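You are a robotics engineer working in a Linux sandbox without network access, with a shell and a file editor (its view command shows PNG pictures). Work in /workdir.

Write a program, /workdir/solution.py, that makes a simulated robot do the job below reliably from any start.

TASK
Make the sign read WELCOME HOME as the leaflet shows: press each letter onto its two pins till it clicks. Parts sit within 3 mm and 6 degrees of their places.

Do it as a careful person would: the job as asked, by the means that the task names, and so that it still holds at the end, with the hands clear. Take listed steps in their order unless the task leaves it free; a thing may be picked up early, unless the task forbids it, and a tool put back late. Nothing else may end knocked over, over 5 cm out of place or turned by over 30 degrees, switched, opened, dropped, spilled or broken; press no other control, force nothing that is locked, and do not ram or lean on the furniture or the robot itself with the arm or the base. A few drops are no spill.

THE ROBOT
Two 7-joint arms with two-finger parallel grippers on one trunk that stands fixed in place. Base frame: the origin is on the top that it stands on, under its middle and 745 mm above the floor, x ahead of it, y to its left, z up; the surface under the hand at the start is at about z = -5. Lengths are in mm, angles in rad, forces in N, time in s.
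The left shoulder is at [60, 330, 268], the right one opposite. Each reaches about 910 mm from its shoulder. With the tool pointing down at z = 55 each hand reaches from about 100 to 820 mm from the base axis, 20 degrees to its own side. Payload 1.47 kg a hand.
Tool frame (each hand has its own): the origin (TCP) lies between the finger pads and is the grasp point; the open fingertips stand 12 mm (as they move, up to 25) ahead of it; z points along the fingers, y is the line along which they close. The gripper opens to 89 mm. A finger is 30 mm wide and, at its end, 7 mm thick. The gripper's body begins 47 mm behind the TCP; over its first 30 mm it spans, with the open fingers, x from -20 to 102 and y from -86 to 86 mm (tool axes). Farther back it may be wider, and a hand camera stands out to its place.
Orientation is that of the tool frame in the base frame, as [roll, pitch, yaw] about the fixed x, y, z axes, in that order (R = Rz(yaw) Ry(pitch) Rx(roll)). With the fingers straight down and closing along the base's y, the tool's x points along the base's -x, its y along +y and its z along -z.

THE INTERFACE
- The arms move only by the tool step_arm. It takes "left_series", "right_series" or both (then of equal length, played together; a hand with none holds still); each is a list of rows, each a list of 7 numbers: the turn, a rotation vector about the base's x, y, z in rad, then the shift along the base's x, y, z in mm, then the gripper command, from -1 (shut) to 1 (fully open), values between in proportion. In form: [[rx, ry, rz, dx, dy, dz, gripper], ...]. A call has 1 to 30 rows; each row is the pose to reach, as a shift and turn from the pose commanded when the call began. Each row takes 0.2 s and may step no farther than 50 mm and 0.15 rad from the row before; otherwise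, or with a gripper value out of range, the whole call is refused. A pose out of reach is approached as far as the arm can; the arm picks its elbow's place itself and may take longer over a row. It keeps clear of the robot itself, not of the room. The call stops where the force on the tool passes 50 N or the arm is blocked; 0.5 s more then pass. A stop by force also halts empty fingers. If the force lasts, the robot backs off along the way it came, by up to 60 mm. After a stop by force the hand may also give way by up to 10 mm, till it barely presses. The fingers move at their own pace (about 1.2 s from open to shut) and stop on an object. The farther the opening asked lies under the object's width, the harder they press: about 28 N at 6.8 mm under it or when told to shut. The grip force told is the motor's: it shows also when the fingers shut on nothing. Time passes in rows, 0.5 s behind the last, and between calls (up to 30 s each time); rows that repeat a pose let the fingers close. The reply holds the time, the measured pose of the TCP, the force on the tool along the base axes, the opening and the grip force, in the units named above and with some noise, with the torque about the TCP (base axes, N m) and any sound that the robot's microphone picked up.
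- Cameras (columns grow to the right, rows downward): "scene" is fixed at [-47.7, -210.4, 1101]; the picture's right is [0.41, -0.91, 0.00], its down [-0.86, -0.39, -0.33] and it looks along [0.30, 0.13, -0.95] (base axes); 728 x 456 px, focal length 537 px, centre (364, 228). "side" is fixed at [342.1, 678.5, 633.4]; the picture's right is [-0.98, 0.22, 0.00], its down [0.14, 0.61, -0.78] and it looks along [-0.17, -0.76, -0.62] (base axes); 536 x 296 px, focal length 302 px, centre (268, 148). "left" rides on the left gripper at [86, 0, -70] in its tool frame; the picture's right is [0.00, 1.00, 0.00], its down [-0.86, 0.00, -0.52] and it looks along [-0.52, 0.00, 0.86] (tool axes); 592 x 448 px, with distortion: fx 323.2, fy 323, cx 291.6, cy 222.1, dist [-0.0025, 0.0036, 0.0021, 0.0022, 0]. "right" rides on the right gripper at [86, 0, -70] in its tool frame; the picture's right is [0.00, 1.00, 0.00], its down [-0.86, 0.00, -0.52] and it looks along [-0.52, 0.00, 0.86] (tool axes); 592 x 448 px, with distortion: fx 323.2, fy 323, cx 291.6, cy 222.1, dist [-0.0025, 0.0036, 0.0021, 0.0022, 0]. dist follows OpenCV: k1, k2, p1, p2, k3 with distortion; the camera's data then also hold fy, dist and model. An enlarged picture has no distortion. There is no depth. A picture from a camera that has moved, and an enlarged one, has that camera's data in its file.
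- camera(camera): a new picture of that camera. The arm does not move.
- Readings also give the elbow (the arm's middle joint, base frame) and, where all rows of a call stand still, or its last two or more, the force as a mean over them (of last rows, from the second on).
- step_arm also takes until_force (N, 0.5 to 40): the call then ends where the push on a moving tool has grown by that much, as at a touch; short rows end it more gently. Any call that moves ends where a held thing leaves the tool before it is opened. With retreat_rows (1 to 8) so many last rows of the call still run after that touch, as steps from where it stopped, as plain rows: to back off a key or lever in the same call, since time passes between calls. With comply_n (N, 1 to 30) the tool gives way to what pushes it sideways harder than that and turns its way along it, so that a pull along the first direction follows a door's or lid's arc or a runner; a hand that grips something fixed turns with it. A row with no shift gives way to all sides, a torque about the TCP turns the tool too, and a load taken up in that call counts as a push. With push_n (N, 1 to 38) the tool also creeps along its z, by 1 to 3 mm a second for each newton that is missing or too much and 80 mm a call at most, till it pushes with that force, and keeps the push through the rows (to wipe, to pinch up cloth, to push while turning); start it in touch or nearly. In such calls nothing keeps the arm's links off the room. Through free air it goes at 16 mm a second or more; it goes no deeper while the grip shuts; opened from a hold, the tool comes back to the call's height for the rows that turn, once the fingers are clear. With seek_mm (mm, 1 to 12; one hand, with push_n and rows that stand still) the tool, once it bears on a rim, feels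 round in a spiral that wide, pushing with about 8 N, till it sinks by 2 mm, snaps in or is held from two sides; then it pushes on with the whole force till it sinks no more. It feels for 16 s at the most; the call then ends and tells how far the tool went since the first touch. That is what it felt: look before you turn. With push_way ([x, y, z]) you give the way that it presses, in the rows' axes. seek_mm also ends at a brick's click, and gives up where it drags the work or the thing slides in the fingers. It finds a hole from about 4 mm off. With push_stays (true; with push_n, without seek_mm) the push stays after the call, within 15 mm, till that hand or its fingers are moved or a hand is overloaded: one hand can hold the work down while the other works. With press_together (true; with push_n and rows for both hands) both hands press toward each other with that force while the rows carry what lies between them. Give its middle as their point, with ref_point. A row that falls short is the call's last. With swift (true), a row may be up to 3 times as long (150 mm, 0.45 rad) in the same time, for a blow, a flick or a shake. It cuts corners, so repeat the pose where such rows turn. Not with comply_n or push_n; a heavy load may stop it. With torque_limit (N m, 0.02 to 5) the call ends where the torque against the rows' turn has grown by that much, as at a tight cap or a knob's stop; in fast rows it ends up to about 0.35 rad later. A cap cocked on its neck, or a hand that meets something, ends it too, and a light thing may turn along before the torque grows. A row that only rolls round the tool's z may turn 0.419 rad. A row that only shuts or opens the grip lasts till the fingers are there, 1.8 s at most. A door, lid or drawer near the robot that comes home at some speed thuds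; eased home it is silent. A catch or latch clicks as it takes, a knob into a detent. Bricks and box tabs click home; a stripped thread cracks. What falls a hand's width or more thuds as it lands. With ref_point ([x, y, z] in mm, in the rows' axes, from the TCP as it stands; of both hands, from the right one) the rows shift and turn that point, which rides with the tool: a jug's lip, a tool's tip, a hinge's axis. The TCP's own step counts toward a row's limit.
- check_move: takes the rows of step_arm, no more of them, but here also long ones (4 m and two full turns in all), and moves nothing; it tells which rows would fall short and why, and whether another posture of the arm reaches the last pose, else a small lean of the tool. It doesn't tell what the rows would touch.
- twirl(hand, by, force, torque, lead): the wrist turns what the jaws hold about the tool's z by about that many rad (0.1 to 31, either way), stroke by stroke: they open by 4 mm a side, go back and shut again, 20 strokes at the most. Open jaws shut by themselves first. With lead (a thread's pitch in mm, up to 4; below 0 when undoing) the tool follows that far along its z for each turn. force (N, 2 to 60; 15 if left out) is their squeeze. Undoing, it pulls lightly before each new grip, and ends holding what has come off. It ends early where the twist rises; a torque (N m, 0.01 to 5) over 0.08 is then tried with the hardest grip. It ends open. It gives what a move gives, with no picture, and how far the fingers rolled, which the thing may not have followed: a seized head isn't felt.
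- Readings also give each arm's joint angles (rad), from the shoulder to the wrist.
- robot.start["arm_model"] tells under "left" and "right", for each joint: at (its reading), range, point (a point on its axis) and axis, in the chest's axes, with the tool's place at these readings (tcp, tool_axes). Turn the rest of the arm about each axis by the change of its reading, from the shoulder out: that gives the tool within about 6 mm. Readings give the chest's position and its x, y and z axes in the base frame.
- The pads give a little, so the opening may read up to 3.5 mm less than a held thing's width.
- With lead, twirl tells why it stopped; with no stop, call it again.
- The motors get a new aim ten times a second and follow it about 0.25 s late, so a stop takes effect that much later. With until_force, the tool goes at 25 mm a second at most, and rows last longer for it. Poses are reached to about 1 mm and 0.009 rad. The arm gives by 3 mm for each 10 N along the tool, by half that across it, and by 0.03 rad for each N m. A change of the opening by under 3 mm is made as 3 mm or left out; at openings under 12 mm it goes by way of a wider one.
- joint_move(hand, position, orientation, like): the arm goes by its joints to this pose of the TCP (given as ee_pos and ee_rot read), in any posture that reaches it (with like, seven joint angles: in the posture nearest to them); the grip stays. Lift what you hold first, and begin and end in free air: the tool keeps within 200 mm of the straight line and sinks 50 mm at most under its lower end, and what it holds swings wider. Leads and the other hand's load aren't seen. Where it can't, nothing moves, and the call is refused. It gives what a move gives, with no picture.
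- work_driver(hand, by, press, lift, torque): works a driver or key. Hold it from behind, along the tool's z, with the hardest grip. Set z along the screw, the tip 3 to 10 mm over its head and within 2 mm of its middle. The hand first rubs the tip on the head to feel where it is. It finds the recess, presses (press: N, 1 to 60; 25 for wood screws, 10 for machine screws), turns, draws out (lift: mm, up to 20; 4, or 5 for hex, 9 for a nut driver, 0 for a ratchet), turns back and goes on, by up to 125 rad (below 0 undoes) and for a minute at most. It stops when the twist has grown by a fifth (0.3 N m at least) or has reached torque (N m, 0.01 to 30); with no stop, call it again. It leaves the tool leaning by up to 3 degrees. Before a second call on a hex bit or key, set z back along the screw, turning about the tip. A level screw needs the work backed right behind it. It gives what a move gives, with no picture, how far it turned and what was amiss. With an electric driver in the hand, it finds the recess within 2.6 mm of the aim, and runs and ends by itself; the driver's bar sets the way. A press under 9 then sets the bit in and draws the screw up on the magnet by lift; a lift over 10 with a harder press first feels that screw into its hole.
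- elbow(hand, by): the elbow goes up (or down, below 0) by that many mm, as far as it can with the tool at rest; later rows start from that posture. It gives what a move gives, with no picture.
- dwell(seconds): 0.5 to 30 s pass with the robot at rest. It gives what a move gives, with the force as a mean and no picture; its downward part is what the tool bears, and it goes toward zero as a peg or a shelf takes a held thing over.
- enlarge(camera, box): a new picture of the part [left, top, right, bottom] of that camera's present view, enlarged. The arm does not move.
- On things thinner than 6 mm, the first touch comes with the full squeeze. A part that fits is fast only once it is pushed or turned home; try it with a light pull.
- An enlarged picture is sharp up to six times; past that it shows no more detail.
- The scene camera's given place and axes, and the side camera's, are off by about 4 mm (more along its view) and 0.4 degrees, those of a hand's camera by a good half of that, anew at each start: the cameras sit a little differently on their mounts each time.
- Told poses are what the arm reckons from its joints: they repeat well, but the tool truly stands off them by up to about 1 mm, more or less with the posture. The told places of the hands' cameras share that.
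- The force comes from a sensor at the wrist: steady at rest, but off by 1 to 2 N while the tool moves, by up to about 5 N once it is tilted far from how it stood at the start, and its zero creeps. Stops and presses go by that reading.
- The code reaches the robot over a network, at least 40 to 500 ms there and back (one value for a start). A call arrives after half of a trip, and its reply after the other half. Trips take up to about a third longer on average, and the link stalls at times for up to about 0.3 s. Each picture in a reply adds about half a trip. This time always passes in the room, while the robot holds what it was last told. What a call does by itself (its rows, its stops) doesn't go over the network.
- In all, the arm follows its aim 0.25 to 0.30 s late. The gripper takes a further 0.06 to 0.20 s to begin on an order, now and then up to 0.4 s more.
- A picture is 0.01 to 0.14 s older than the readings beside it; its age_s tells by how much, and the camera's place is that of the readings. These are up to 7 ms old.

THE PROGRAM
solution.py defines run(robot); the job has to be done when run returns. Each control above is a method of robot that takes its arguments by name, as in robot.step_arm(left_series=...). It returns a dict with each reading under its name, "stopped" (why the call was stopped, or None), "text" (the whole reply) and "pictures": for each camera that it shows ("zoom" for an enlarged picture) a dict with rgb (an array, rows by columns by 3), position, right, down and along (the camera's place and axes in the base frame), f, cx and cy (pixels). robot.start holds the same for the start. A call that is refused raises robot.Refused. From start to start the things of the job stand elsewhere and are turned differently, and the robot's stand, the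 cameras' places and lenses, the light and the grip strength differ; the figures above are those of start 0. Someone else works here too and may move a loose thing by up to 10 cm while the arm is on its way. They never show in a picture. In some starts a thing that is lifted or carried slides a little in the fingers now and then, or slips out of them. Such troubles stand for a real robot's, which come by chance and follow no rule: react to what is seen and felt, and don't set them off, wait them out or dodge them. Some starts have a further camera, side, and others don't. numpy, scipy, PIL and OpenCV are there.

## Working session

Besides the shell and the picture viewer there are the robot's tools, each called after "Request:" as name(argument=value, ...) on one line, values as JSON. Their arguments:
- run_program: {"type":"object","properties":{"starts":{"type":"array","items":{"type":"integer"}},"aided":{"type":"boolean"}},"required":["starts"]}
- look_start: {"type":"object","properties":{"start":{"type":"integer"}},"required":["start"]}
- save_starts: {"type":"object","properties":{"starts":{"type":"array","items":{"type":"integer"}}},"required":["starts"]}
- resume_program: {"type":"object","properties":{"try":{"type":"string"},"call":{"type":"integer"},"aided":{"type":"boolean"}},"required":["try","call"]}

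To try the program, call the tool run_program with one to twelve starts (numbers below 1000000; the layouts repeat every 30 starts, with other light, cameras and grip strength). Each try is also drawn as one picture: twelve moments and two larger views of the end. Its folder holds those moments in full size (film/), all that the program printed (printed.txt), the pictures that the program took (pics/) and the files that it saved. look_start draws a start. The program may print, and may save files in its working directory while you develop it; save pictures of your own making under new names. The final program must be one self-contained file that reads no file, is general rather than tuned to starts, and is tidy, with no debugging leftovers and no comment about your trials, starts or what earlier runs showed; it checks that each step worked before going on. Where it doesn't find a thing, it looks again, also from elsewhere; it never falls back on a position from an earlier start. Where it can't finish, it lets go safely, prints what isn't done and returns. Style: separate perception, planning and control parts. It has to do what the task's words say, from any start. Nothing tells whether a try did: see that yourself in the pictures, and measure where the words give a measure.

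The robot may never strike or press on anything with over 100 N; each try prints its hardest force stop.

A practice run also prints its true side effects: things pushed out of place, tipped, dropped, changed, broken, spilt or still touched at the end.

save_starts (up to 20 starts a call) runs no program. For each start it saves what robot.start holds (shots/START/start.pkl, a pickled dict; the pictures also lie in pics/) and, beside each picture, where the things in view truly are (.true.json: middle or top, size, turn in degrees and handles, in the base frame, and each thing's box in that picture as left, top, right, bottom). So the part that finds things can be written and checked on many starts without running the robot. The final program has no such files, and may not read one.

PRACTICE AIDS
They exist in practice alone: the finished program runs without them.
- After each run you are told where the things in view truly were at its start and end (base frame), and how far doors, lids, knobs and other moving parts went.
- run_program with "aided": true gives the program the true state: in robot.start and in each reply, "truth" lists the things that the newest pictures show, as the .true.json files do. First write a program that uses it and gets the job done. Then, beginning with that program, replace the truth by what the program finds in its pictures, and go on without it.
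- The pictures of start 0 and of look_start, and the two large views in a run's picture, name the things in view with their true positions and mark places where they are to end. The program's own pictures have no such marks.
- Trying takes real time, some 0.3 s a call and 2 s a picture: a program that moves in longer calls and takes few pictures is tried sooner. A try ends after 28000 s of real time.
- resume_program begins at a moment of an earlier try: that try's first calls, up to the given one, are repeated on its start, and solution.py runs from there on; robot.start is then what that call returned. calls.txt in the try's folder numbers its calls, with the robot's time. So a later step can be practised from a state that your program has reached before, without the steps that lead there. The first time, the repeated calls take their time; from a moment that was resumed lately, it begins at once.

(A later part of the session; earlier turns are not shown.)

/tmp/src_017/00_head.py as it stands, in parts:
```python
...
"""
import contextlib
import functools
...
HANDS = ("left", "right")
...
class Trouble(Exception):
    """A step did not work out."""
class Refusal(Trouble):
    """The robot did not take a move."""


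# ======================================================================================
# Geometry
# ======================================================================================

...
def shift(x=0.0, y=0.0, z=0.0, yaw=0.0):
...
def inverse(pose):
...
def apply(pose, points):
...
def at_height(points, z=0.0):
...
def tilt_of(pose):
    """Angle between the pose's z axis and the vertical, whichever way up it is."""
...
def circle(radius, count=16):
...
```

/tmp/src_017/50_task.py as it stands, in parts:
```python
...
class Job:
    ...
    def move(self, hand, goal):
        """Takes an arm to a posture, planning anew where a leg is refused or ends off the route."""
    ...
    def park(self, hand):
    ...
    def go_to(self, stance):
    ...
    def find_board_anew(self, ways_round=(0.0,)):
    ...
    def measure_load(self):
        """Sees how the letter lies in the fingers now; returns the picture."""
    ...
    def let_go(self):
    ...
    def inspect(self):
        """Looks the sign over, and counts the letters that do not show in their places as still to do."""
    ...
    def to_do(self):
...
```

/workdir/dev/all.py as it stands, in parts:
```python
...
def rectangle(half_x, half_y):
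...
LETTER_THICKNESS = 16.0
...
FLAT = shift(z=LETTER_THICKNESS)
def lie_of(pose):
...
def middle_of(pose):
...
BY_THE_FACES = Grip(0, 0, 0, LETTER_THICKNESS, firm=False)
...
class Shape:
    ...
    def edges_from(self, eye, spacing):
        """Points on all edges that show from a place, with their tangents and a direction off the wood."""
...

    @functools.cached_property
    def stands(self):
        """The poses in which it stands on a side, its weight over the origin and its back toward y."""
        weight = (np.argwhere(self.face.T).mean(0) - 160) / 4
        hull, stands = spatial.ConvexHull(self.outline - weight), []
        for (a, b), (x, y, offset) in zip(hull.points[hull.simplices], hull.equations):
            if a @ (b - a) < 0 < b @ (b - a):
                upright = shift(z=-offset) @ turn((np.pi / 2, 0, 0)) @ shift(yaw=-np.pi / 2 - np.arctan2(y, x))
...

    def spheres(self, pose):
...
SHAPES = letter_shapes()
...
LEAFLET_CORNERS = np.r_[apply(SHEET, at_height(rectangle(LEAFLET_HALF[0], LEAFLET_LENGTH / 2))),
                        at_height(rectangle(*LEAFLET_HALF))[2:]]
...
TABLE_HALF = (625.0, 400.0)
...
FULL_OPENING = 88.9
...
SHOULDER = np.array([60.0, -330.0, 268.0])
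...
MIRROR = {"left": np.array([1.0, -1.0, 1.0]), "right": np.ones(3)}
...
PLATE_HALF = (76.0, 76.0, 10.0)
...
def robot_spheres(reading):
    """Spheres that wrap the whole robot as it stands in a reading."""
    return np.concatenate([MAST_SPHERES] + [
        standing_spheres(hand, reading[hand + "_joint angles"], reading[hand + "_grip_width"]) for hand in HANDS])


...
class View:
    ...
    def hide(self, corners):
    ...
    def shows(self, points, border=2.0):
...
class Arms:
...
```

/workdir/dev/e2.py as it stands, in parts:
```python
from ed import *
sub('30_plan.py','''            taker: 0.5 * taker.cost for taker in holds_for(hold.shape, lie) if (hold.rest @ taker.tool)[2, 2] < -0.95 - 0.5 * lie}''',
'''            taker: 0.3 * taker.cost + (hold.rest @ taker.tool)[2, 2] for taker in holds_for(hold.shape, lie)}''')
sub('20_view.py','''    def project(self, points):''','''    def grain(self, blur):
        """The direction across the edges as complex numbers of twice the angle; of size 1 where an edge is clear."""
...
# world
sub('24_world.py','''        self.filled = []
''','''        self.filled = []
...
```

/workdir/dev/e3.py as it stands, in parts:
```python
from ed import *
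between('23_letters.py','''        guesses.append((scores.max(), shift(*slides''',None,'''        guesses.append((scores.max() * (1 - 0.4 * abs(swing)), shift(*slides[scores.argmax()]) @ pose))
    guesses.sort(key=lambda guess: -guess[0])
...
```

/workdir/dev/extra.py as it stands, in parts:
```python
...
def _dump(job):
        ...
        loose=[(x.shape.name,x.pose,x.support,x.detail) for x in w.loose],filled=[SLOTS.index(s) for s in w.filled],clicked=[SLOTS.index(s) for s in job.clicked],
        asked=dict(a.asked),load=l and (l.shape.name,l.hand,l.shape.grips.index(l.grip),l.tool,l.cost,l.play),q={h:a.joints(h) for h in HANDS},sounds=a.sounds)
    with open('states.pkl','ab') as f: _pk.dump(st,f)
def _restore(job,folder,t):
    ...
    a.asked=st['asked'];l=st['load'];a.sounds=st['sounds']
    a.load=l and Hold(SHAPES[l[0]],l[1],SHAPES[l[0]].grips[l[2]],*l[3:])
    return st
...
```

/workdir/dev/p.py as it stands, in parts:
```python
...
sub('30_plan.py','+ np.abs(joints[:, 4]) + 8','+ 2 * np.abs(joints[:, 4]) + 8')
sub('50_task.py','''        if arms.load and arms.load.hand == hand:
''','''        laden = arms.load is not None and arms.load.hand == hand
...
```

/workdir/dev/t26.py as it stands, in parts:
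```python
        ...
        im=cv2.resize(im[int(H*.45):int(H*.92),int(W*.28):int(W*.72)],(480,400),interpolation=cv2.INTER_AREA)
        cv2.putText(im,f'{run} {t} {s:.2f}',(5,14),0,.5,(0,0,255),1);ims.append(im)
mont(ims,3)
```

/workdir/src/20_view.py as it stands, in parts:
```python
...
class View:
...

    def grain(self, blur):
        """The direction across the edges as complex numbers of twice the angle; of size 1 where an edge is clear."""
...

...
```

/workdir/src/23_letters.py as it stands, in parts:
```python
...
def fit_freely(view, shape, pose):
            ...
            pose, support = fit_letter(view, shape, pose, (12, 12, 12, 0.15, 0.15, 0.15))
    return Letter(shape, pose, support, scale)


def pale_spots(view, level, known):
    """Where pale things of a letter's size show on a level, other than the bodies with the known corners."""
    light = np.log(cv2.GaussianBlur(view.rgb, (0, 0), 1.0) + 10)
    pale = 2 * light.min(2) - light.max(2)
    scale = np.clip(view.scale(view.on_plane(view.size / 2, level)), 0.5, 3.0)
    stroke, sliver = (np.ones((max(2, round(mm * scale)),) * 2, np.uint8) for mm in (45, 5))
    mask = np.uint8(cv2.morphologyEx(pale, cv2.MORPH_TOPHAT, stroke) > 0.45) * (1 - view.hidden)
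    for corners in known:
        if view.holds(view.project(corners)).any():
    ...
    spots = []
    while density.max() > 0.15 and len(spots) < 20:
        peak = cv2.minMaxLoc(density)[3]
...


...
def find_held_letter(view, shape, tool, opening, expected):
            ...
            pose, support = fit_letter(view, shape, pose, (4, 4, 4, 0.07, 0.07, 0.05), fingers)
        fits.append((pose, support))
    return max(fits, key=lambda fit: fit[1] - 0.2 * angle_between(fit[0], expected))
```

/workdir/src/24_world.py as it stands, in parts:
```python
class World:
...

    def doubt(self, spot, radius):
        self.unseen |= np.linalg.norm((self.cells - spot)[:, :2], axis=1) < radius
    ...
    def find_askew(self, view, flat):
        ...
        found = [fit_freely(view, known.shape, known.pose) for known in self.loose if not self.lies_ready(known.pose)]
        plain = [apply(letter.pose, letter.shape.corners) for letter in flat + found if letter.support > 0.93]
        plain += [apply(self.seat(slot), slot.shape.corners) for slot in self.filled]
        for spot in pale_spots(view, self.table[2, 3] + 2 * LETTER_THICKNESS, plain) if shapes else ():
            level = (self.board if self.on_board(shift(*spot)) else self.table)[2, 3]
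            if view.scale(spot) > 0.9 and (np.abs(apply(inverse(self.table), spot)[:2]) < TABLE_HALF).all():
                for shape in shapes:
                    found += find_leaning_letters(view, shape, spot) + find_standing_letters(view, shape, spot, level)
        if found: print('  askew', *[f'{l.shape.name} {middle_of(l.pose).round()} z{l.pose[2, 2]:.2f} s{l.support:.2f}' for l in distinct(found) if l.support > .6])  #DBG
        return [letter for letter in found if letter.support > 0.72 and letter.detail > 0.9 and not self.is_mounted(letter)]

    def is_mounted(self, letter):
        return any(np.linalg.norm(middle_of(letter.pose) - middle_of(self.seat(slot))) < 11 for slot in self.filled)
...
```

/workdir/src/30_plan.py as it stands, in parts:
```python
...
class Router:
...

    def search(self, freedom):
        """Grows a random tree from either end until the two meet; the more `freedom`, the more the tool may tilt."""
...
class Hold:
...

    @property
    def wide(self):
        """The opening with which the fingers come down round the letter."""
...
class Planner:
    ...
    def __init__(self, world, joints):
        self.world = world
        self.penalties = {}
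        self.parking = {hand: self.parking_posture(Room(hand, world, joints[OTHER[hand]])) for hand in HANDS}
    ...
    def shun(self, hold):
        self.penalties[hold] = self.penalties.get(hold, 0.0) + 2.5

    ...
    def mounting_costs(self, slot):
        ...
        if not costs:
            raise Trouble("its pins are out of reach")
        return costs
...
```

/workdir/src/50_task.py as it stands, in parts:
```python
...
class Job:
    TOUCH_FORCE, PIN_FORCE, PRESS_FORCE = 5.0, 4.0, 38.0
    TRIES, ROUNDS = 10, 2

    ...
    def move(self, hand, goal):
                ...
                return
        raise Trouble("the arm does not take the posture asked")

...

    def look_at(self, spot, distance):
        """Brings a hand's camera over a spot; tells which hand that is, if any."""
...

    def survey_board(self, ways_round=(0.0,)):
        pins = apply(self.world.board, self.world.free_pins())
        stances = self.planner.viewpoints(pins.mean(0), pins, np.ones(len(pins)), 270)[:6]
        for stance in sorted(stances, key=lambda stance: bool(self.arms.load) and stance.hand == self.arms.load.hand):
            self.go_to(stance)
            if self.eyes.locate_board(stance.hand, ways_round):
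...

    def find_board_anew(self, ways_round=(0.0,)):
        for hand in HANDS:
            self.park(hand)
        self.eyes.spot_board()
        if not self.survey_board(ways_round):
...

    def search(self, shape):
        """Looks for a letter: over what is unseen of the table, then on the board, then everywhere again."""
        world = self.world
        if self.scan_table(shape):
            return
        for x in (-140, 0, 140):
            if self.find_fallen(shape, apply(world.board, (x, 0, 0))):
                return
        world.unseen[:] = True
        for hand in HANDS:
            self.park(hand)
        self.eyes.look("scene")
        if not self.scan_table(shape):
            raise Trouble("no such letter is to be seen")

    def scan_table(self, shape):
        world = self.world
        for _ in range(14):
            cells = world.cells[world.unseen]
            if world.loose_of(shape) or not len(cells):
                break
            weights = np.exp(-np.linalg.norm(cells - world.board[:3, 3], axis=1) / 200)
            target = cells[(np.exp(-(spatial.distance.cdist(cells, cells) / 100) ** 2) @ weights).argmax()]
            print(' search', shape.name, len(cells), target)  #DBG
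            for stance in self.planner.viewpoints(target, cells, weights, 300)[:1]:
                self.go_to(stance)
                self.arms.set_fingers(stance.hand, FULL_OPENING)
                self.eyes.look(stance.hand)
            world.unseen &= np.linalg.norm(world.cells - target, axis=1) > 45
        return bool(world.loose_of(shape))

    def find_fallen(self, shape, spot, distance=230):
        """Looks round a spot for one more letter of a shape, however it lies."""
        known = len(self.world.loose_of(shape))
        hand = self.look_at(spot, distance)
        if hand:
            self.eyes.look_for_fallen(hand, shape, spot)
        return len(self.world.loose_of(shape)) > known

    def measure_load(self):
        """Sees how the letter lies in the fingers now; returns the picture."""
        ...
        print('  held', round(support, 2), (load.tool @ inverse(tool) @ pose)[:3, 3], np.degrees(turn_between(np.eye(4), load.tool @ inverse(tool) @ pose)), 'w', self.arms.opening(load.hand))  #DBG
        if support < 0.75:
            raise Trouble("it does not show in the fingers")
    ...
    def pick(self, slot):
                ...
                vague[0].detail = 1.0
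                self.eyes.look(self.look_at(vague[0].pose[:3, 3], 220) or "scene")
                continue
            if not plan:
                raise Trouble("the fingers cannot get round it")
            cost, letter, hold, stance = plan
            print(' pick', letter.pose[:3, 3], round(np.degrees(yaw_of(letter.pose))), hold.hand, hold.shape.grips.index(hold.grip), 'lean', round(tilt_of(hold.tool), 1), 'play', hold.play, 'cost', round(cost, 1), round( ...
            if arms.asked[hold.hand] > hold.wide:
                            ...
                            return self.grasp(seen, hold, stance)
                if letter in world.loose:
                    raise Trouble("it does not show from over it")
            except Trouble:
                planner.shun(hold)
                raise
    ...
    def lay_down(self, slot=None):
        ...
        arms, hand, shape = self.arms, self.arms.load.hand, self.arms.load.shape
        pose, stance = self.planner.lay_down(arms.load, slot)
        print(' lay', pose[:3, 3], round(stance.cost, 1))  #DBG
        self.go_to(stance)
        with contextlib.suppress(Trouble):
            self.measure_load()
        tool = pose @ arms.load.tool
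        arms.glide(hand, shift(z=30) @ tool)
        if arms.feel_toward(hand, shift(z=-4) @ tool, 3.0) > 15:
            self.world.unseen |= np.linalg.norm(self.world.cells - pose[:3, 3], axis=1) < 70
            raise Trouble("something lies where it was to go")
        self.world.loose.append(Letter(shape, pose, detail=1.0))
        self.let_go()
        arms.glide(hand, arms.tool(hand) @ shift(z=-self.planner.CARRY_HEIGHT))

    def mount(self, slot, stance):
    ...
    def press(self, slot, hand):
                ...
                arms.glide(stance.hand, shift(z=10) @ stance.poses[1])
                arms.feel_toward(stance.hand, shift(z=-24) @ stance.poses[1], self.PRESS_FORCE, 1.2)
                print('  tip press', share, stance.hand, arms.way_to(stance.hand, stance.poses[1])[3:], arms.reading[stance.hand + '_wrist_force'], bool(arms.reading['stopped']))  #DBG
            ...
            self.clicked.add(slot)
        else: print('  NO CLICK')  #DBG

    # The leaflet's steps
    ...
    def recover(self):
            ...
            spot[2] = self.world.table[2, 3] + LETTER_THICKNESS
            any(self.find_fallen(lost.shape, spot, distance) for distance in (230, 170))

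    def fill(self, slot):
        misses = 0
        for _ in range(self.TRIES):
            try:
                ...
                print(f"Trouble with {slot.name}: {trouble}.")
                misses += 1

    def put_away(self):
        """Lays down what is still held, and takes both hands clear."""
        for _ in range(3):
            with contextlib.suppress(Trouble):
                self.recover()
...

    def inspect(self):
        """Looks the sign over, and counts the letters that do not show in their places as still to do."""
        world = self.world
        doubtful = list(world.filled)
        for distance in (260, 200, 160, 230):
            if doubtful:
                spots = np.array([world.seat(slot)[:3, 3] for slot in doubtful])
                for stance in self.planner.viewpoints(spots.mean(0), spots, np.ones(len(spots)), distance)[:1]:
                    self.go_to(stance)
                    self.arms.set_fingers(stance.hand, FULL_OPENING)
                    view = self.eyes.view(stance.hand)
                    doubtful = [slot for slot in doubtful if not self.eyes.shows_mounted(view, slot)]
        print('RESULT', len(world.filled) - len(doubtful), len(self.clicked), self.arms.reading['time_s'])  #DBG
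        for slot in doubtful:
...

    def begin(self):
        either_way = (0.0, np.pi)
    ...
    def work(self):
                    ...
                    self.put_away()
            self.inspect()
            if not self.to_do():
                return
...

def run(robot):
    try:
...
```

View /workdir/dev/m.png

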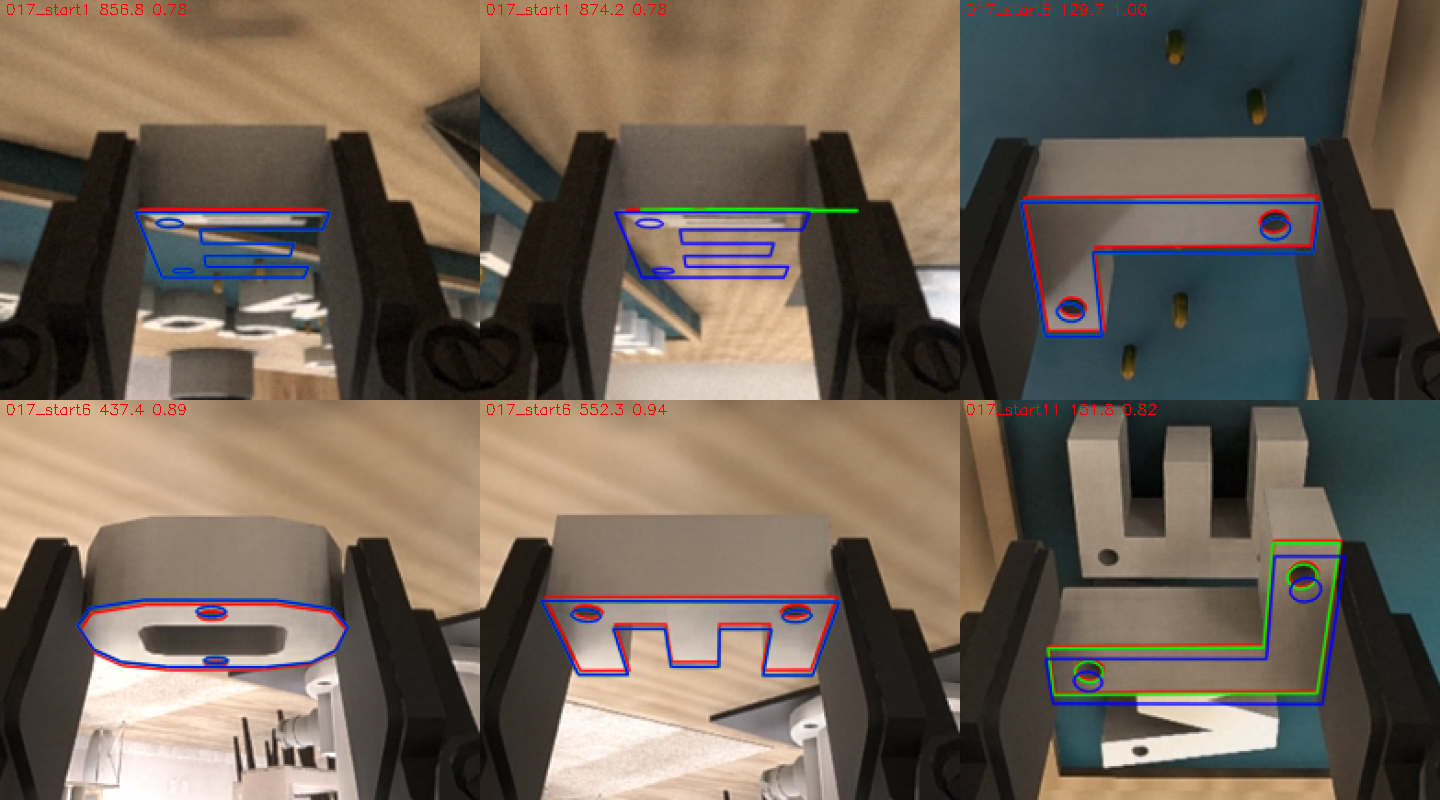

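```bash
cd /workdir/dev && cat > e4.py <<'E'
from ed import *
sub('00_head.py','''    """The robot did not take a move."""
''','''    """The robot did not take a move."""


class Impasse(Trouble):
    """Trying the step again would not help."""
''')
sub('23_letters.py','''        fits.append((pose, support))
''','''        sideways = abs((middle_of(pose) - middle_of(expected)) @ tool[:3, 1])
        fits.append((pose, support * (sideways < 5)))
''')
sub('30_plan.py','''    @property
    def wide(self):''','''    @functools.cached_property
    def family(self):
        """The same for holds that differ only a little."""
        return self.shape, self.hand, self.grip, *np.round(self.tool[:3, 0] * 0.8)

    @property
    def wide(self):''')
sub('30_plan.py','self.penalties = {}','self.penalties = collections.Counter()')
sub('00_head.py','import contextlib','import collections\nimport contextlib')
sub('30_plan.py','self.penalties[hold] = self.penalties.get(hold, 0.0) + 2.5','self.penalties[hold.family] += 2.5')
sub('30_plan.py','self.penalties.get(hold, 0.0)','self.penalties[hold.family]',0)
sub('30_plan.py','raise Trouble("its pins are out of reach")','raise Impasse("its pins are out of reach")')
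sub('24_world.py','''    def doubt(self, spot''','''    def note_tumble(self, shape):
        if shape not in self.tumbled:
            self.tumbled.append(shape)

    def doubt(self, spot''')
sub('24_world.py','''        plain = [apply(letter.pose, letter.shape.corners) for letter in flat + found if letter.support > 0.93]
        plain += [apply(self.seat(slot), slot.shape.corners) for slot in self.filled]
        for spot in pale_spots(view, self.table[2, 3] + 2 * LETTER_THICKNESS, plain) if shapes else ():
            level = (self.board if self.on_board(shift(*spot)) else self.table)[2, 3]
            if view.scale(spot) > 0.9 and (np.abs(apply(inverse(self.table), spot)[:2]) < TABLE_HALF).all():
                for shape in shapes:
                    found += find_leaning_letters(view, shape, spot) + find_standing_letters(view, shape, spot, level)
''','''        spots = self.unexplained(view, [letter for letter in flat + found if letter.support > 0.93]) if shapes else []
        for spot, shape in itertools.product(spots, shapes):
            if view.scale(spot) > 0.9:
                level = (self.board if self.on_board(shift(*spot)) else self.table)[2, 3]
                found += find_leaning_letters(view, shape, spot) + find_standing_letters(view, shape, spot, level)
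''')
sub('24_world.py','''    def is_mounted(''','''    def unexplained(self, view, letters):
        """Spots of the table where a picture shows something pale that is none of these letters, nor a mounted one."""
        known = [apply(letter.pose, letter.shape.corners) for letter in letters]
        known += [apply(self.seat(slot), slot.shape.corners) for slot in self.filled]
        return [spot for spot in pale_spots(view, self.table[2, 3] + 2 * LETTER_THICKNESS, known)
                if np.linalg.norm(self.cells - spot, axis=1).min() < 35]

    def is_mounted(''')
T='50_task.py'
sub(T,'TRIES, ROUNDS = 10, 2','STEPS, ROUNDS = 24, 2')
sub(T,'range(self.TRIES)','range(self.STEPS)')
sub(T,'''        raise Trouble("the arm does not take the posture asked")''','''        self.world.refused[hand].append(goal)
        raise Trouble("the arm does not take the posture asked")''')
between(T,'    def look_at(','    def survey_board','''    def look_from(self, stances):
        """Takes a hand's camera to the first of the stances that it can get to; returns its picture."""
        for stance in stances[:3]:
            with contextlib.suppress(Trouble):
                self.go_to(stance)
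                self.arms.set_fingers(stance.hand, FULL_OPENING)
                return self.eyes.view(stance.hand)
        return self.eyes.view("scene")

    def look_at(self, spot):
        points = spot + at_height(np.r_[circle(30, 6), circle(80, 6)])
        self.world.take_in(self.look_from(self.planner.viewpoints(spot, points, np.ones(len(points)), 225)))

''')
sub(T,'''        stances = self.planner.viewpoints(pins.mean(0), pins, np.ones(len(pins)), 270)[:6]
        for stance in sorted(stances, key=lambda stance: bool(self.arms.load) and stance.hand == self.arms.load.hand):
''','''        for stance in self.planner.viewpoints(pins.mean(0), pins, np.ones(len(pins)), 270)[:6]:
''')
sub(T,'''    def find_board_anew(self, ways_round=(0.0,)):
''','''    def find_board_anew(self, ways_round=(0.0,)):
        if self.arms.load:
            self.lay_down()
''')
between(T,'    def search(','    def measure_load','''    def search(self, shape):
        """Looks for a letter: where the table is unseen, then where something pale shows, then everywhere."""
        world = self.world
        if world.loose_of(shape) or self.scan_table(shape, world.board[:3, 3], 14):
            return
        for hand in HANDS:
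            self.park(hand)
        view = self.eyes.view("scene")
        world.unseen[:] = True
        world.take_in(view)
        if world.loose_of(shape):
            return
        world.note_tumble(shape)
        for spot in world.unexplained(view, world.loose)[:5]:
            self.look_at(spot)
            if world.loose_of(shape):
                return
        for _ in range(2):
            if self.scan_table(shape, world.board[:3, 3], 16):
                return
            world.unseen[:] = True
        raise Impasse("no such letter is to be seen")

    def scan_table(self, shape, first, looks):
        """Looks over unseen parts of the table, from a first spot outward, till one more letter of a shape shows."""
        world, known = self.world, len(self.world.loose_of(shape))
        left = world.unseen.copy()
        for _ in range(looks):
            cells = world.cells[left & world.unseen]
            if len(world.loose_of(shape)) > known or not len(cells):
                break
            weights = np.exp(-np.linalg.norm(cells - first, axis=1) / 200)
            target = cells[(np.exp(-(spatial.distance.cdist(cells, cells) / 100) ** 2) @ weights).argmax()]
            print(' search', shape.name, len(cells), target)  #DBG
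            world.take_in(self.look_from(self.planner.viewpoints(target, cells, weights, 300)))
            left &= np.linalg.norm(world.cells - target, axis=1) > 45
        return len(world.loose_of(shape)) > known

    def find_fallen(self, shape, spot):
        """Looks for a letter that has slipped out over a spot."""
        world, known = self.world, len(self.world.loose_of(shape))
        world.note_tumble(shape)
        self.look_at(spot)
        if len(world.loose_of(shape)) <= known:
            unseen = world.unseen.copy()
            world.doubt(spot, 280)
            if self.scan_table(shape, spot, 8):
                world.unseen &= unseen

''')
sub(T,'def measure_load(self):','def measure_load(self, least_support=0.75):')
sub(T,'if support < 0.75:','if support < least_support:')
sub(T,'''            self.measure_load()
            pose = arms.load_pose()''','''            self.measure_load(0.6)
            pose = arms.load_pose()''')
sub(T,'self.eyes.look(self.look_at(vague[0].pose[:3, 3], 220) or "scene")','self.look_at(vague[0].pose[:3, 3])')
sub(T,'raise Trouble("the fingers cannot get round it")','raise Impasse("the fingers cannot get round it")')
sub(T,"hold.shape.grips.index(hold.grip), 'lean', round(tilt_of(hold.tool), 1)","(hold.shape.grips + [BY_THE_FACES]).index(hold.grip), 'lie', lie_of(letter.pose), 'lean', round(tilt_of(letter.pose @ hold.tool), 1)")
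sub(T,'''                if letter in world.loose:
                    raise''','''                if letter in world.loose:
                    world.loose.remove(letter)
                    world.doubt(letter.pose[:3, 3], 60)
                    raise''')
sub(T,'''        pose, stance = self.planner.lay_down(arms.load, slot)
        print(' lay', pose[:3, 3], round(stance.cost, 1))  #DBG
        self.go_to(stance)
        with contextlib.suppress(Trouble):
            self.measure_load()
        tool = pose @ arms.load.tool
''','''        spot, stance = self.planner.lay_down(arms.load, slot)
        print(' lay', spot[:3, 3], round(stance.cost, 1))  #DBG
        self.go_to(stance)
        if arms.load.grip is not BY_THE_FACES:
            with contextlib.suppress(Trouble):
                self.measure_load()
        tool = spot @ arms.load.release @ arms.load.tool
''')
sub(T,'''            self.world.unseen |= np.linalg.norm(self.world.cells - pose[:3, 3], axis=1) < 70
''','''            self.world.doubt(spot[:3, 3], 70)
''')
sub(T,'''        self.world.loose.append(Letter(shape, pose, detail=1.0))
        self.let_go()
        arms.glide(hand, arms.tool(hand) @ shift(z=-self.planner.CARRY_HEIGHT))
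''','''        self.world.loose.append(Letter(shape, spot @ arms.load.rest, detail=1.0))
        self.let_go()
        arms.glide(hand, arms.tool(hand) @ shift(z=-25))
        arms.glide(hand, stance.poses[0])
''')
sub(T,'self.PRESS_FORCE, 1.2)','self.PRESS_FORCE, 1.0)')
sub(T,'''        else: print('  NO CLICK')  #DBG
''','''        elif slot.shape.reversible and slot.shape in self.world.tumbled:
            self.world.filled.remove(slot)
            self.world.loose.append(Letter(slot.shape, self.world.seat(slot) @ slot.shape.look_alikes[-1], detail=1.0))
            raise Trouble("it does not click, so it may have landed face down")
        else: print('  NO CLICK')  #DBG
''')
sub(T,'''        misses = 0
        for _ in''','''        misses, self.arms.sounds = 0, ""
        for _ in''')
sub(T,'''                misses += 1
''','''                misses += 1
                if isinstance(trouble, Impasse):
                    return
                if self.arms.load and not self.arms.load_is_lost():
                    self.planner.shun(self.arms.load)
''')
sub(T,'any(self.find_fallen(lost.shape, spot, distance) for distance in (230, 170))','self.find_fallen(lost.shape, spot)')
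between(T,'    def inspect(','    def begin','''    def inspect(self):
        """Looks the sign over; returns the slots whose letters do not show in their places."""
        world = self.world
        doubtful = list(world.filled)
        for distance in (260, 200, 160, 230):
            if doubtful:
                spots = np.array([world.seat(slot)[:3, 3] for slot in doubtful])
                view = self.look_from(self.planner.viewpoints(spots.mean(0), spots, np.ones(len(spots)), distance))
                doubtful = [slot for slot in doubtful if not self.eyes.shows_mounted(view, slot)]
        print('RESULT', len(world.filled) - len(doubtful), len(self.clicked), self.arms.reading['time_s'])  #DBG
        return doubtful

''')
between(T,'''            self.inspect()
            if not self.to_do():''','def run(','''            doubtful = self.inspect()
            self.world.filled = [slot for slot in self.world.filled if slot in self.clicked or slot not in doubtful]
            if not self.to_do():
                break
        if self.to_do():
            raise Trouble("no further try is left")
        if doubtful:
            raise Trouble(f"not seen in place: {', '.join(slot.name for slot in doubtful)}")


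''')
# dev
sub('../dev/extra.py',"l.shape.grips.index(l.grip),l.tool,l.cost,l.play)","(l.shape.grips+[BY_THE_FACES]).index(l.grip),l.tool,l.cost,l.play,l.release,l.rest),tumbled=[s.name for s in w.tumbled]")
sub('../dev/extra.py',"SHAPES[l[0]].grips[l[2]],*l[3:])","(SHAPES[l[0]].grips+[BY_THE_FACES])[l[2]],*(l[3:]+(FLAT,FLAT))[:5]);w.tumbled=[SHAPES[n] for n in st.get('tumbled','')]")
E
python e4.py; cat > t27.py <<'E'
from lib import *
# t27.py run:shape:t1,t2  -> take_in on those pictures with that shape astray
ims=[]
for a in sys.argv[1:]:
    run,names,ts=a.split(':');S=states(run)
    for t0 in ts.split(','):
        t,n,f=min(shots(run),key=lambda s:abs(s[0]-float(t0)));cam=f.split('_')[-1]
        st=[s for s in S if s['t']<t][-1];w=world_of(st);w.tumbled=[SHAPES[c] for c in names];w.loose=[l for l in w.loose if l.shape not in w.tumbled]
        w.lacks=lambda s:True
        R={**{h+'_joint angles':st['q'][h] for h in HANDS},**{h+'_grip_width':min(88.9,st['asked'][h]) for h in HANDS}}
        v=View(pic(f),robot_spheres(R),corr(run,cam) if cam in HANDS else None);v.hide(apply(w.leaflet,LEAFLET_CORNERS*1.01));im=bgr(v)
        t1=time.time();U=w.unexplained;sp=[];w.unexplained=lambda *a:(sp.extend(U(*a)),sp)[1];seen=w.take_in(v);print(run,t,len(sp),f'{time.time()-t1:.1f}s')
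        for s in sp: cv2.circle(im,v.project(s).astype(int),4,(255,0,0),-1)
        for l,P in seen.items():
            if lie_of(P)==0:
                for u in v.project(apply(P,l.shape.edges_from(apply(inverse(P),v.eye),2.)[0])): cv2.circle(im,np.round(u).astype(int),0,(0,0,255),-1)
            else: draw(im,v,l.shape,P@shift(z=-16*(lie_of(P)<0)),(0,255,0) if lie_of(P)>0 else (255,0,255))
        cv2.putText(im,f'{run} {t}',(5,14),0,.45,(0,0,255),1);ims.append(im)
mont(ims,min(3,len(ims)))
E
python t27.py 017_start11:E:395,400 017_start1:L:152,158 017_start25:CO:720 017_start9:O:219; python -c "
from lib import *
for s in SHAPES.values(): print(s.name,len(s.stands),s.reversible,len(s.fits),[(s.grips.index(h.grip),round(tilt_of(h.tool),2)) for h in raising_holds(s) if h.hand=='left'],len(holds_for(s,0)))"
```

```text
  askew E [284. 153.  16.] z-0.01 s0.88 E [333. 319.  22.] z-0.01 s0.87 E [119. 150.  15.] z-0.00 s0.65
017_start11 395.2 16 14.9s
  askew E [284. 153.  15.] z-0.00 s0.88
017_start11 400.5 11 11.2s
  askew L [265. -93.   7.] z0.00 s0.90 L [327.  17.   4.] z-0.03 s0.61
017_start1 152.2 6 8.1s
  askew L [265. -92.   7.] z0.00 s0.90 L [396.  33.   7.] z-0.82 s0.71
017_start1 157.5 6 9.7s
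  askew
017_start25 720.4 6 30.8s
  askew O [ 379. -131.   15.] z1.00 s1.00
017_start9 219.3 20 29.6s
W 4 True 1 [(1, 0.95), (2, 0.95), (3, 0.95), (1, 0.55), (2, 0.55), (3, 0.55)] 96
E 4 True 1 [(0, 0.95), (1, 0.95), (2, 0.95), (0, 0.55), (1, 0.55), (2, 0.55)] 96
L 4 False 1 [(1, 0.95), (1, 0.55)] 96
C 8 False 1 [(0, 0.95), (1, 0.95), (1, 0.95), (0, 0.55), (1, 0.55), (1, 0.55)] 192
O 8 True 2 [(0, 0.95), (0, 0.95), (1, 0.95), (1, 0.95), (1, 0.55), (1, 0.55)] 192
M 4 True 1 [(0, 0.95), (1, 0.95), (2, 0.95), (0, 0.55), (1, 0.55), (2, 0.55)] 96
H 4 False 2 [(1, 0.95), (1, 0.95), (1, 0.55), (1, 0.55)] 96
```

View /workdir/dev/m.png

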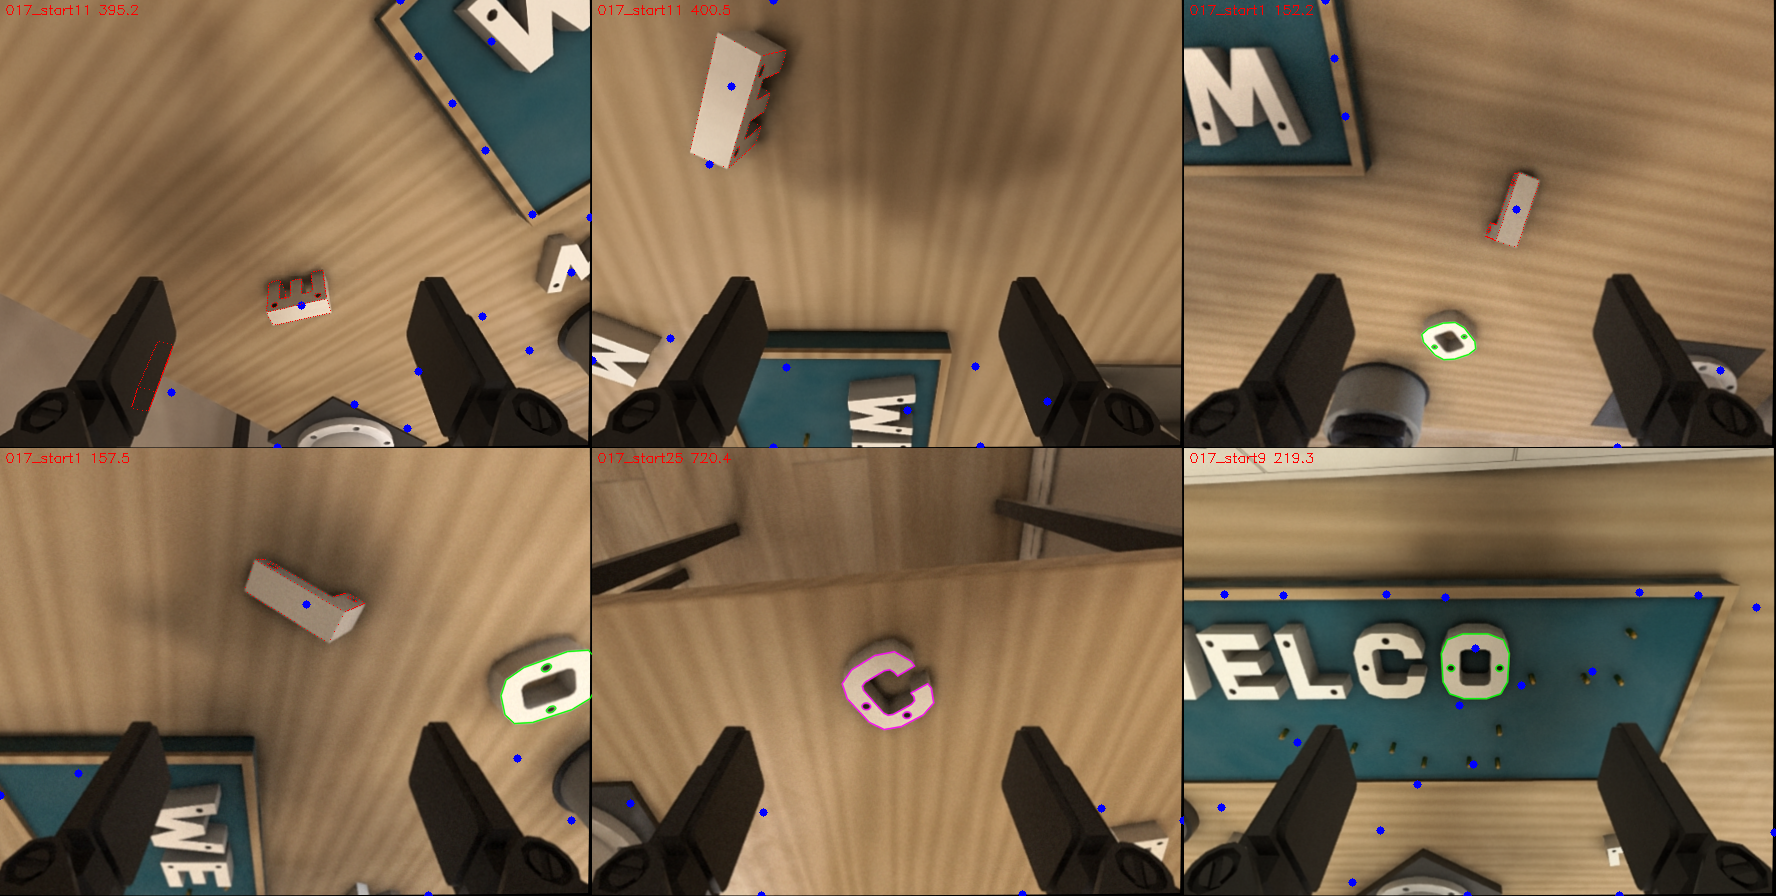

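```bash
cd /workdir/dev && python -c "
from lib import *
ims=[]
for run,t0 in (('017_start11',395),('017_start1',157),('017_start3',66),('017_start9',219),('017_start24',30),('017_start6',100),('017_start28',100),('017_start17',100)):
    t,n,f=min((s for s in shots(run) if not s[2].endswith('zoom')),key=lambda s:abs(s[0]-t0));v=View(pic(f))
    L=np.log(cv2.GaussianBlur(v.rgb,(0,0),1.2)+2);w=L.min(2)-L.max(2);m=np.median(w[(L[...,0]>L[...,2]+.2)&(L[...,0]>4)]);print(m,np.exp(np.median(L[...,0])))
    im=bgr(v)//2;br=L.min(2)>np.median(L[...,2])-.7;im[(w>m+.13)&br]=(255,0,0);im[(w>m+.2)&br]=(0,255,0);im[(w>m+.28)&br]=(0,0,255);ims.append(im)
mont(ims,4,sc=.7)"
```

```text
-0.57087016 145.69562
-0.54069424 146.24751
-0.5360236 118.53842
-0.52849007 116.735985
-0.49078202 141.97356
-0.4833312 78.53508
-0.5466893 128.63101
-0.47854018 121.0605
```

View /workdir/dev/m.png

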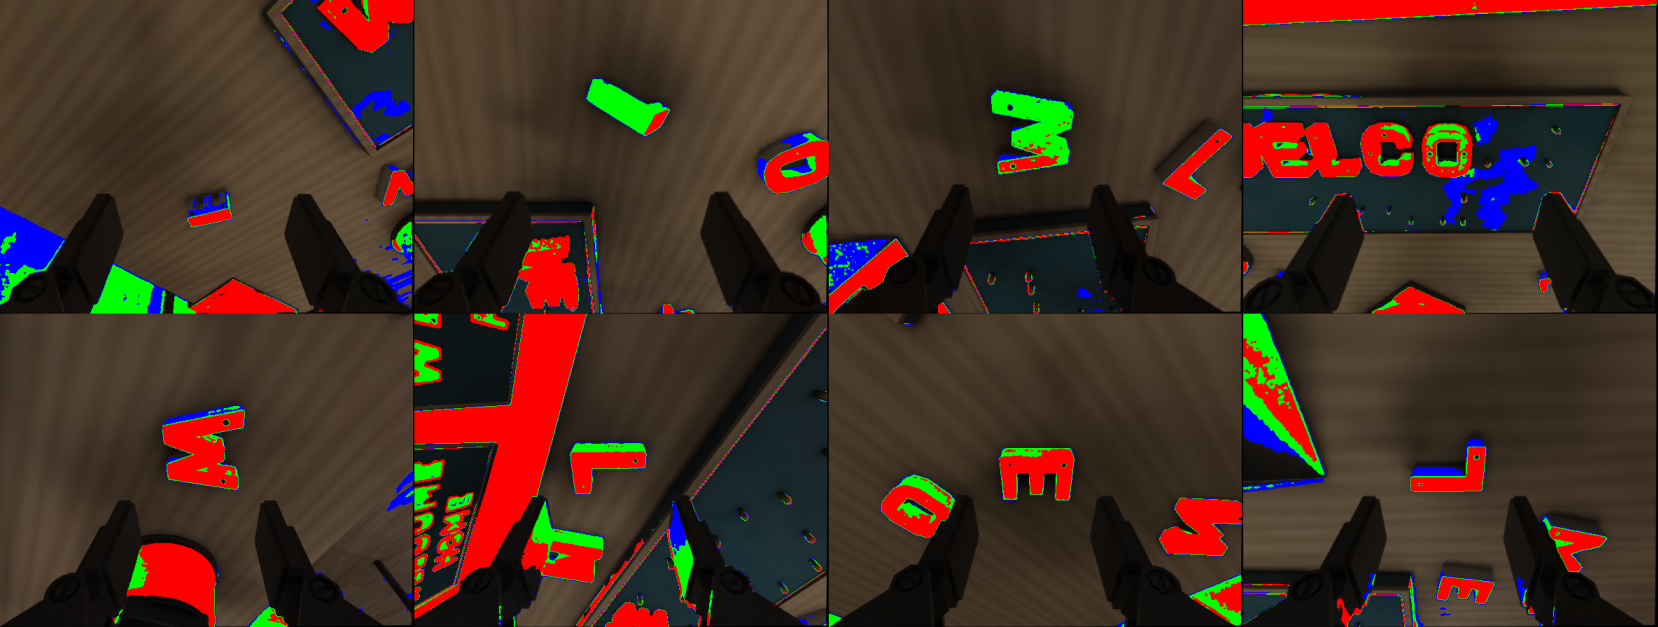

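```bash
cd /workdir/dev && cat > e5.py <<'E'
from ed import *
sub('20_view.py','''    def grain(self''','''    @functools.cached_property
    def pale(self):
        """Marks what is whiter than the table's wood."""
        tones = np.log(cv2.GaussianBlur(self.rgb, (0, 0), 1.0) + 2)
        warmth = tones @ np.float32(WARMTH)
        wood = (warmth > 0.25) & (tones[..., 0] > 3.8) | (warmth == warmth.max())
        return np.uint8((warmth < np.median(warmth[wood]) - 0.18) & (warmth > -0.2) & (self.hidden == 0)
                        & (tones[..., 2] > np.median(tones[wood, 2]) - 0.7))

    def grain(self''')
between('23_letters.py','''    light = np.log(cv2.GaussianBlur(view.rgb, (0, 0), 1.0)''','''    for corners in known''','''    scale = np.clip(view.scale(view.on_plane(view.size / 2, level)), 0.5, 3.0)
    mask, sliver = view.pale.copy(), np.ones((2 * round(1.5 * scale) + 1,) * 2, np.uint8)
''')
sub('23_letters.py','density.max() > 0.15 and len(spots) < 20','density.max() > 0.13 and len(spots) < 60')
sub('23_letters.py','''    return Letter(shape, pose, support, scale)
''','''    body = shape.spheres(pose)[:, :3]
    is_pale = sample(view.pale, view.project(body)).mean() > 0.15 and view.shows(body).mean() > 0.6
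    return Letter(shape, pose, support * is_pale, scale)
''')
sub('24_world.py','''        return [spot for spot in pale_spots(''','''        known += [at_height(rectangle(*PLATE_HALF[:2]) + (SHOULDER * MIRROR[hand])[:2]) for hand in HANDS]
        return [spot for spot in pale_spots(''')
E
python e5.py; python t27.py 017_start11:E:395,400 017_start1:L:152,158 017_start25:CO:720 017_start9:O:219; python -c "
from lib import *
for r,c in (('017_start25',(496,-200,22)),):
  print([(t,f.split('_')[-1]) for t,n,f in shots(r) if t>494 and not f.endswith('zoom') and (lambda v:v.holds(v.project(np.array(c))))(View(pic(f)))])"
```

```text
  askew E [284. 153.  16.] z-0.01 s0.88 E [315. 324.  15.] z-0.01 s0.74
017_start11 395.2 7 6.4s
  askew E [284. 153.  15.] z-0.00 s0.88
017_start11 400.5 3 3.3s
  askew L [265. -93.   7.] z0.00 s0.90
017_start1 152.2 4 1.9s
  askew L [265. -92.   7.] z0.00 s0.90
017_start1 157.5 2 3.6s
  askew
017_start25 720.4 1 5.3s
  askew O [ 379. -131.   15.] z1.00 s1.00 O [341. -90.  14.] z1.00 s0.84
017_start9 219.3 4 7.5s
[(516.6, 'right'), (537.1, 'left'), (625.8, 'right'), (664.7, 'scene'), (687.8, 'scene'), (780.2, 'left'), (785.9, 'scene'), (806.4, 'left'), (818.7, 'right'), (889.8, 'right'), (896.9, 'right'), (899.2, 'right'), (925.4, 'right'), (974.8, 'left'), (980.5, 'scene'), (1000.9, 'left'), (1012.8, 'right'), (1077.8, 'right'), (1084.8, 'right'), (1097.1, 'right'), (1114.1, 'right'), (1160.7, 'left'), (1166.7, 'scene'), (1187.3, 'left'), (1200.8, 'right'), (1258.8, 'right'), (1262.0, 'right'), (1269.8, 'right'), (1288.3, 'right'), (1322.0, 'right'), (1365.0, 'left'), (1370.4, 'scene'), (1391.3, 'left'), (1406.1, 'right'), (1469.8, 'right'), (1477.9, 'right'), (1489.6, 'right'), (1513.4, 'right'), (1569.2, 'left'), (1574.6, 'scene'), (1594.8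, 'left'), (1608.2, 'right'), (1679.8, 'right'), (1687.0, 'right'), (1689.2, 'right'), (1715.9, 'right'), (1762.8, 'left'), (1768.6, 'scene'), (1788.7, 'left'), (1802.1, 'right'), (1850.5, 'right'), (1858.3, 'right'), (2004.2, 'right'), (2005.6, 'right'), (2177.3, 'left'), (2213.5, 'left'), (2253.3, 'left'), (2268.9, 'right'), (2280.9, 'right'), (2328.4, 'scene'), (2354.3, 'right'), (2372.6, 'right'), (2400.2, 'right'), (2440.9, 'left'), (2472.6, 'right'), (2498.8, 'right'), (2555.5, 'scene'), (2582.6, 'right'), (2601.4, 'right'), (2637.2, 'right'), (2692.4, 'left'), (2709.0, 'right'), (2750.8, 'right'), (2806.4, 'scene'), (2832.8, 'right'), (2850.0, 'right'), (2887.9, 'right'), (2926.3, 'left'), (2959.0, 'right'), (2999.3, 'right'), (3048.9, 'scene'), (3075.2, 'right'), (3093.3, 'right'), (3124.1, 'right'), (3177.9, 'right'), (3194.8, 'right'), (3246.4, 'scene'), (3272.5, 'right'), (3289.9, 'right'), (3324.0, 'right'), (3377.6, 'left'), (3391.7, 'right'), (3433.8, 'right'), (3490.8, 'scene'), (3517.1, 'right'), (3535.3, 'right'), (3562.8, 'right'), (3602.0, 'left'), (3637.5, 'right'), (3665.0, 'right'), (3713.3, 'scene'), (3739.1, 'right'), (3756.6, 'right'), (3784.1, 'right'), (3827.5, 'right'), (3839.4, 'right'), (3892.6, 'scene'), (3919.0, 'right'), (3937.2, 'right'), (3972.4, 'right'), (4025.9, 'left'), (4049.8, 'right'), (4077.3, 'right'), (4133.6, 'scene'), (4160.4, 'right'), (4178.4, 'right'), (4201.6, 'right'), (4262.8, 'left'), (4279.0, 'right'), (4294.6, 'right'), (4343.7, 'scene'), (4369.6, 'right'), (4388.6, 'right'), (4410.5, 'right')]
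```

```bash
cd /workdir/dev && python t27.py 017_start25:O:516.6,537.1,785.9,818.7,889.8 017_start11:E:395
```

```text
  askew
017_start25 516.6 3 3.4s
017_start25 537.1 0 0.6s
017_start25 785.9 5 0.5s
  askew
017_start25 818.7 3 3.4s
  askew
017_start25 889.8 2 3.5s
  askew E [284. 153.  16.] z-0.01 s0.88 E [315. 324.  15.] z-0.01 s0.74
017_start11 395.2 7 6.3s
```

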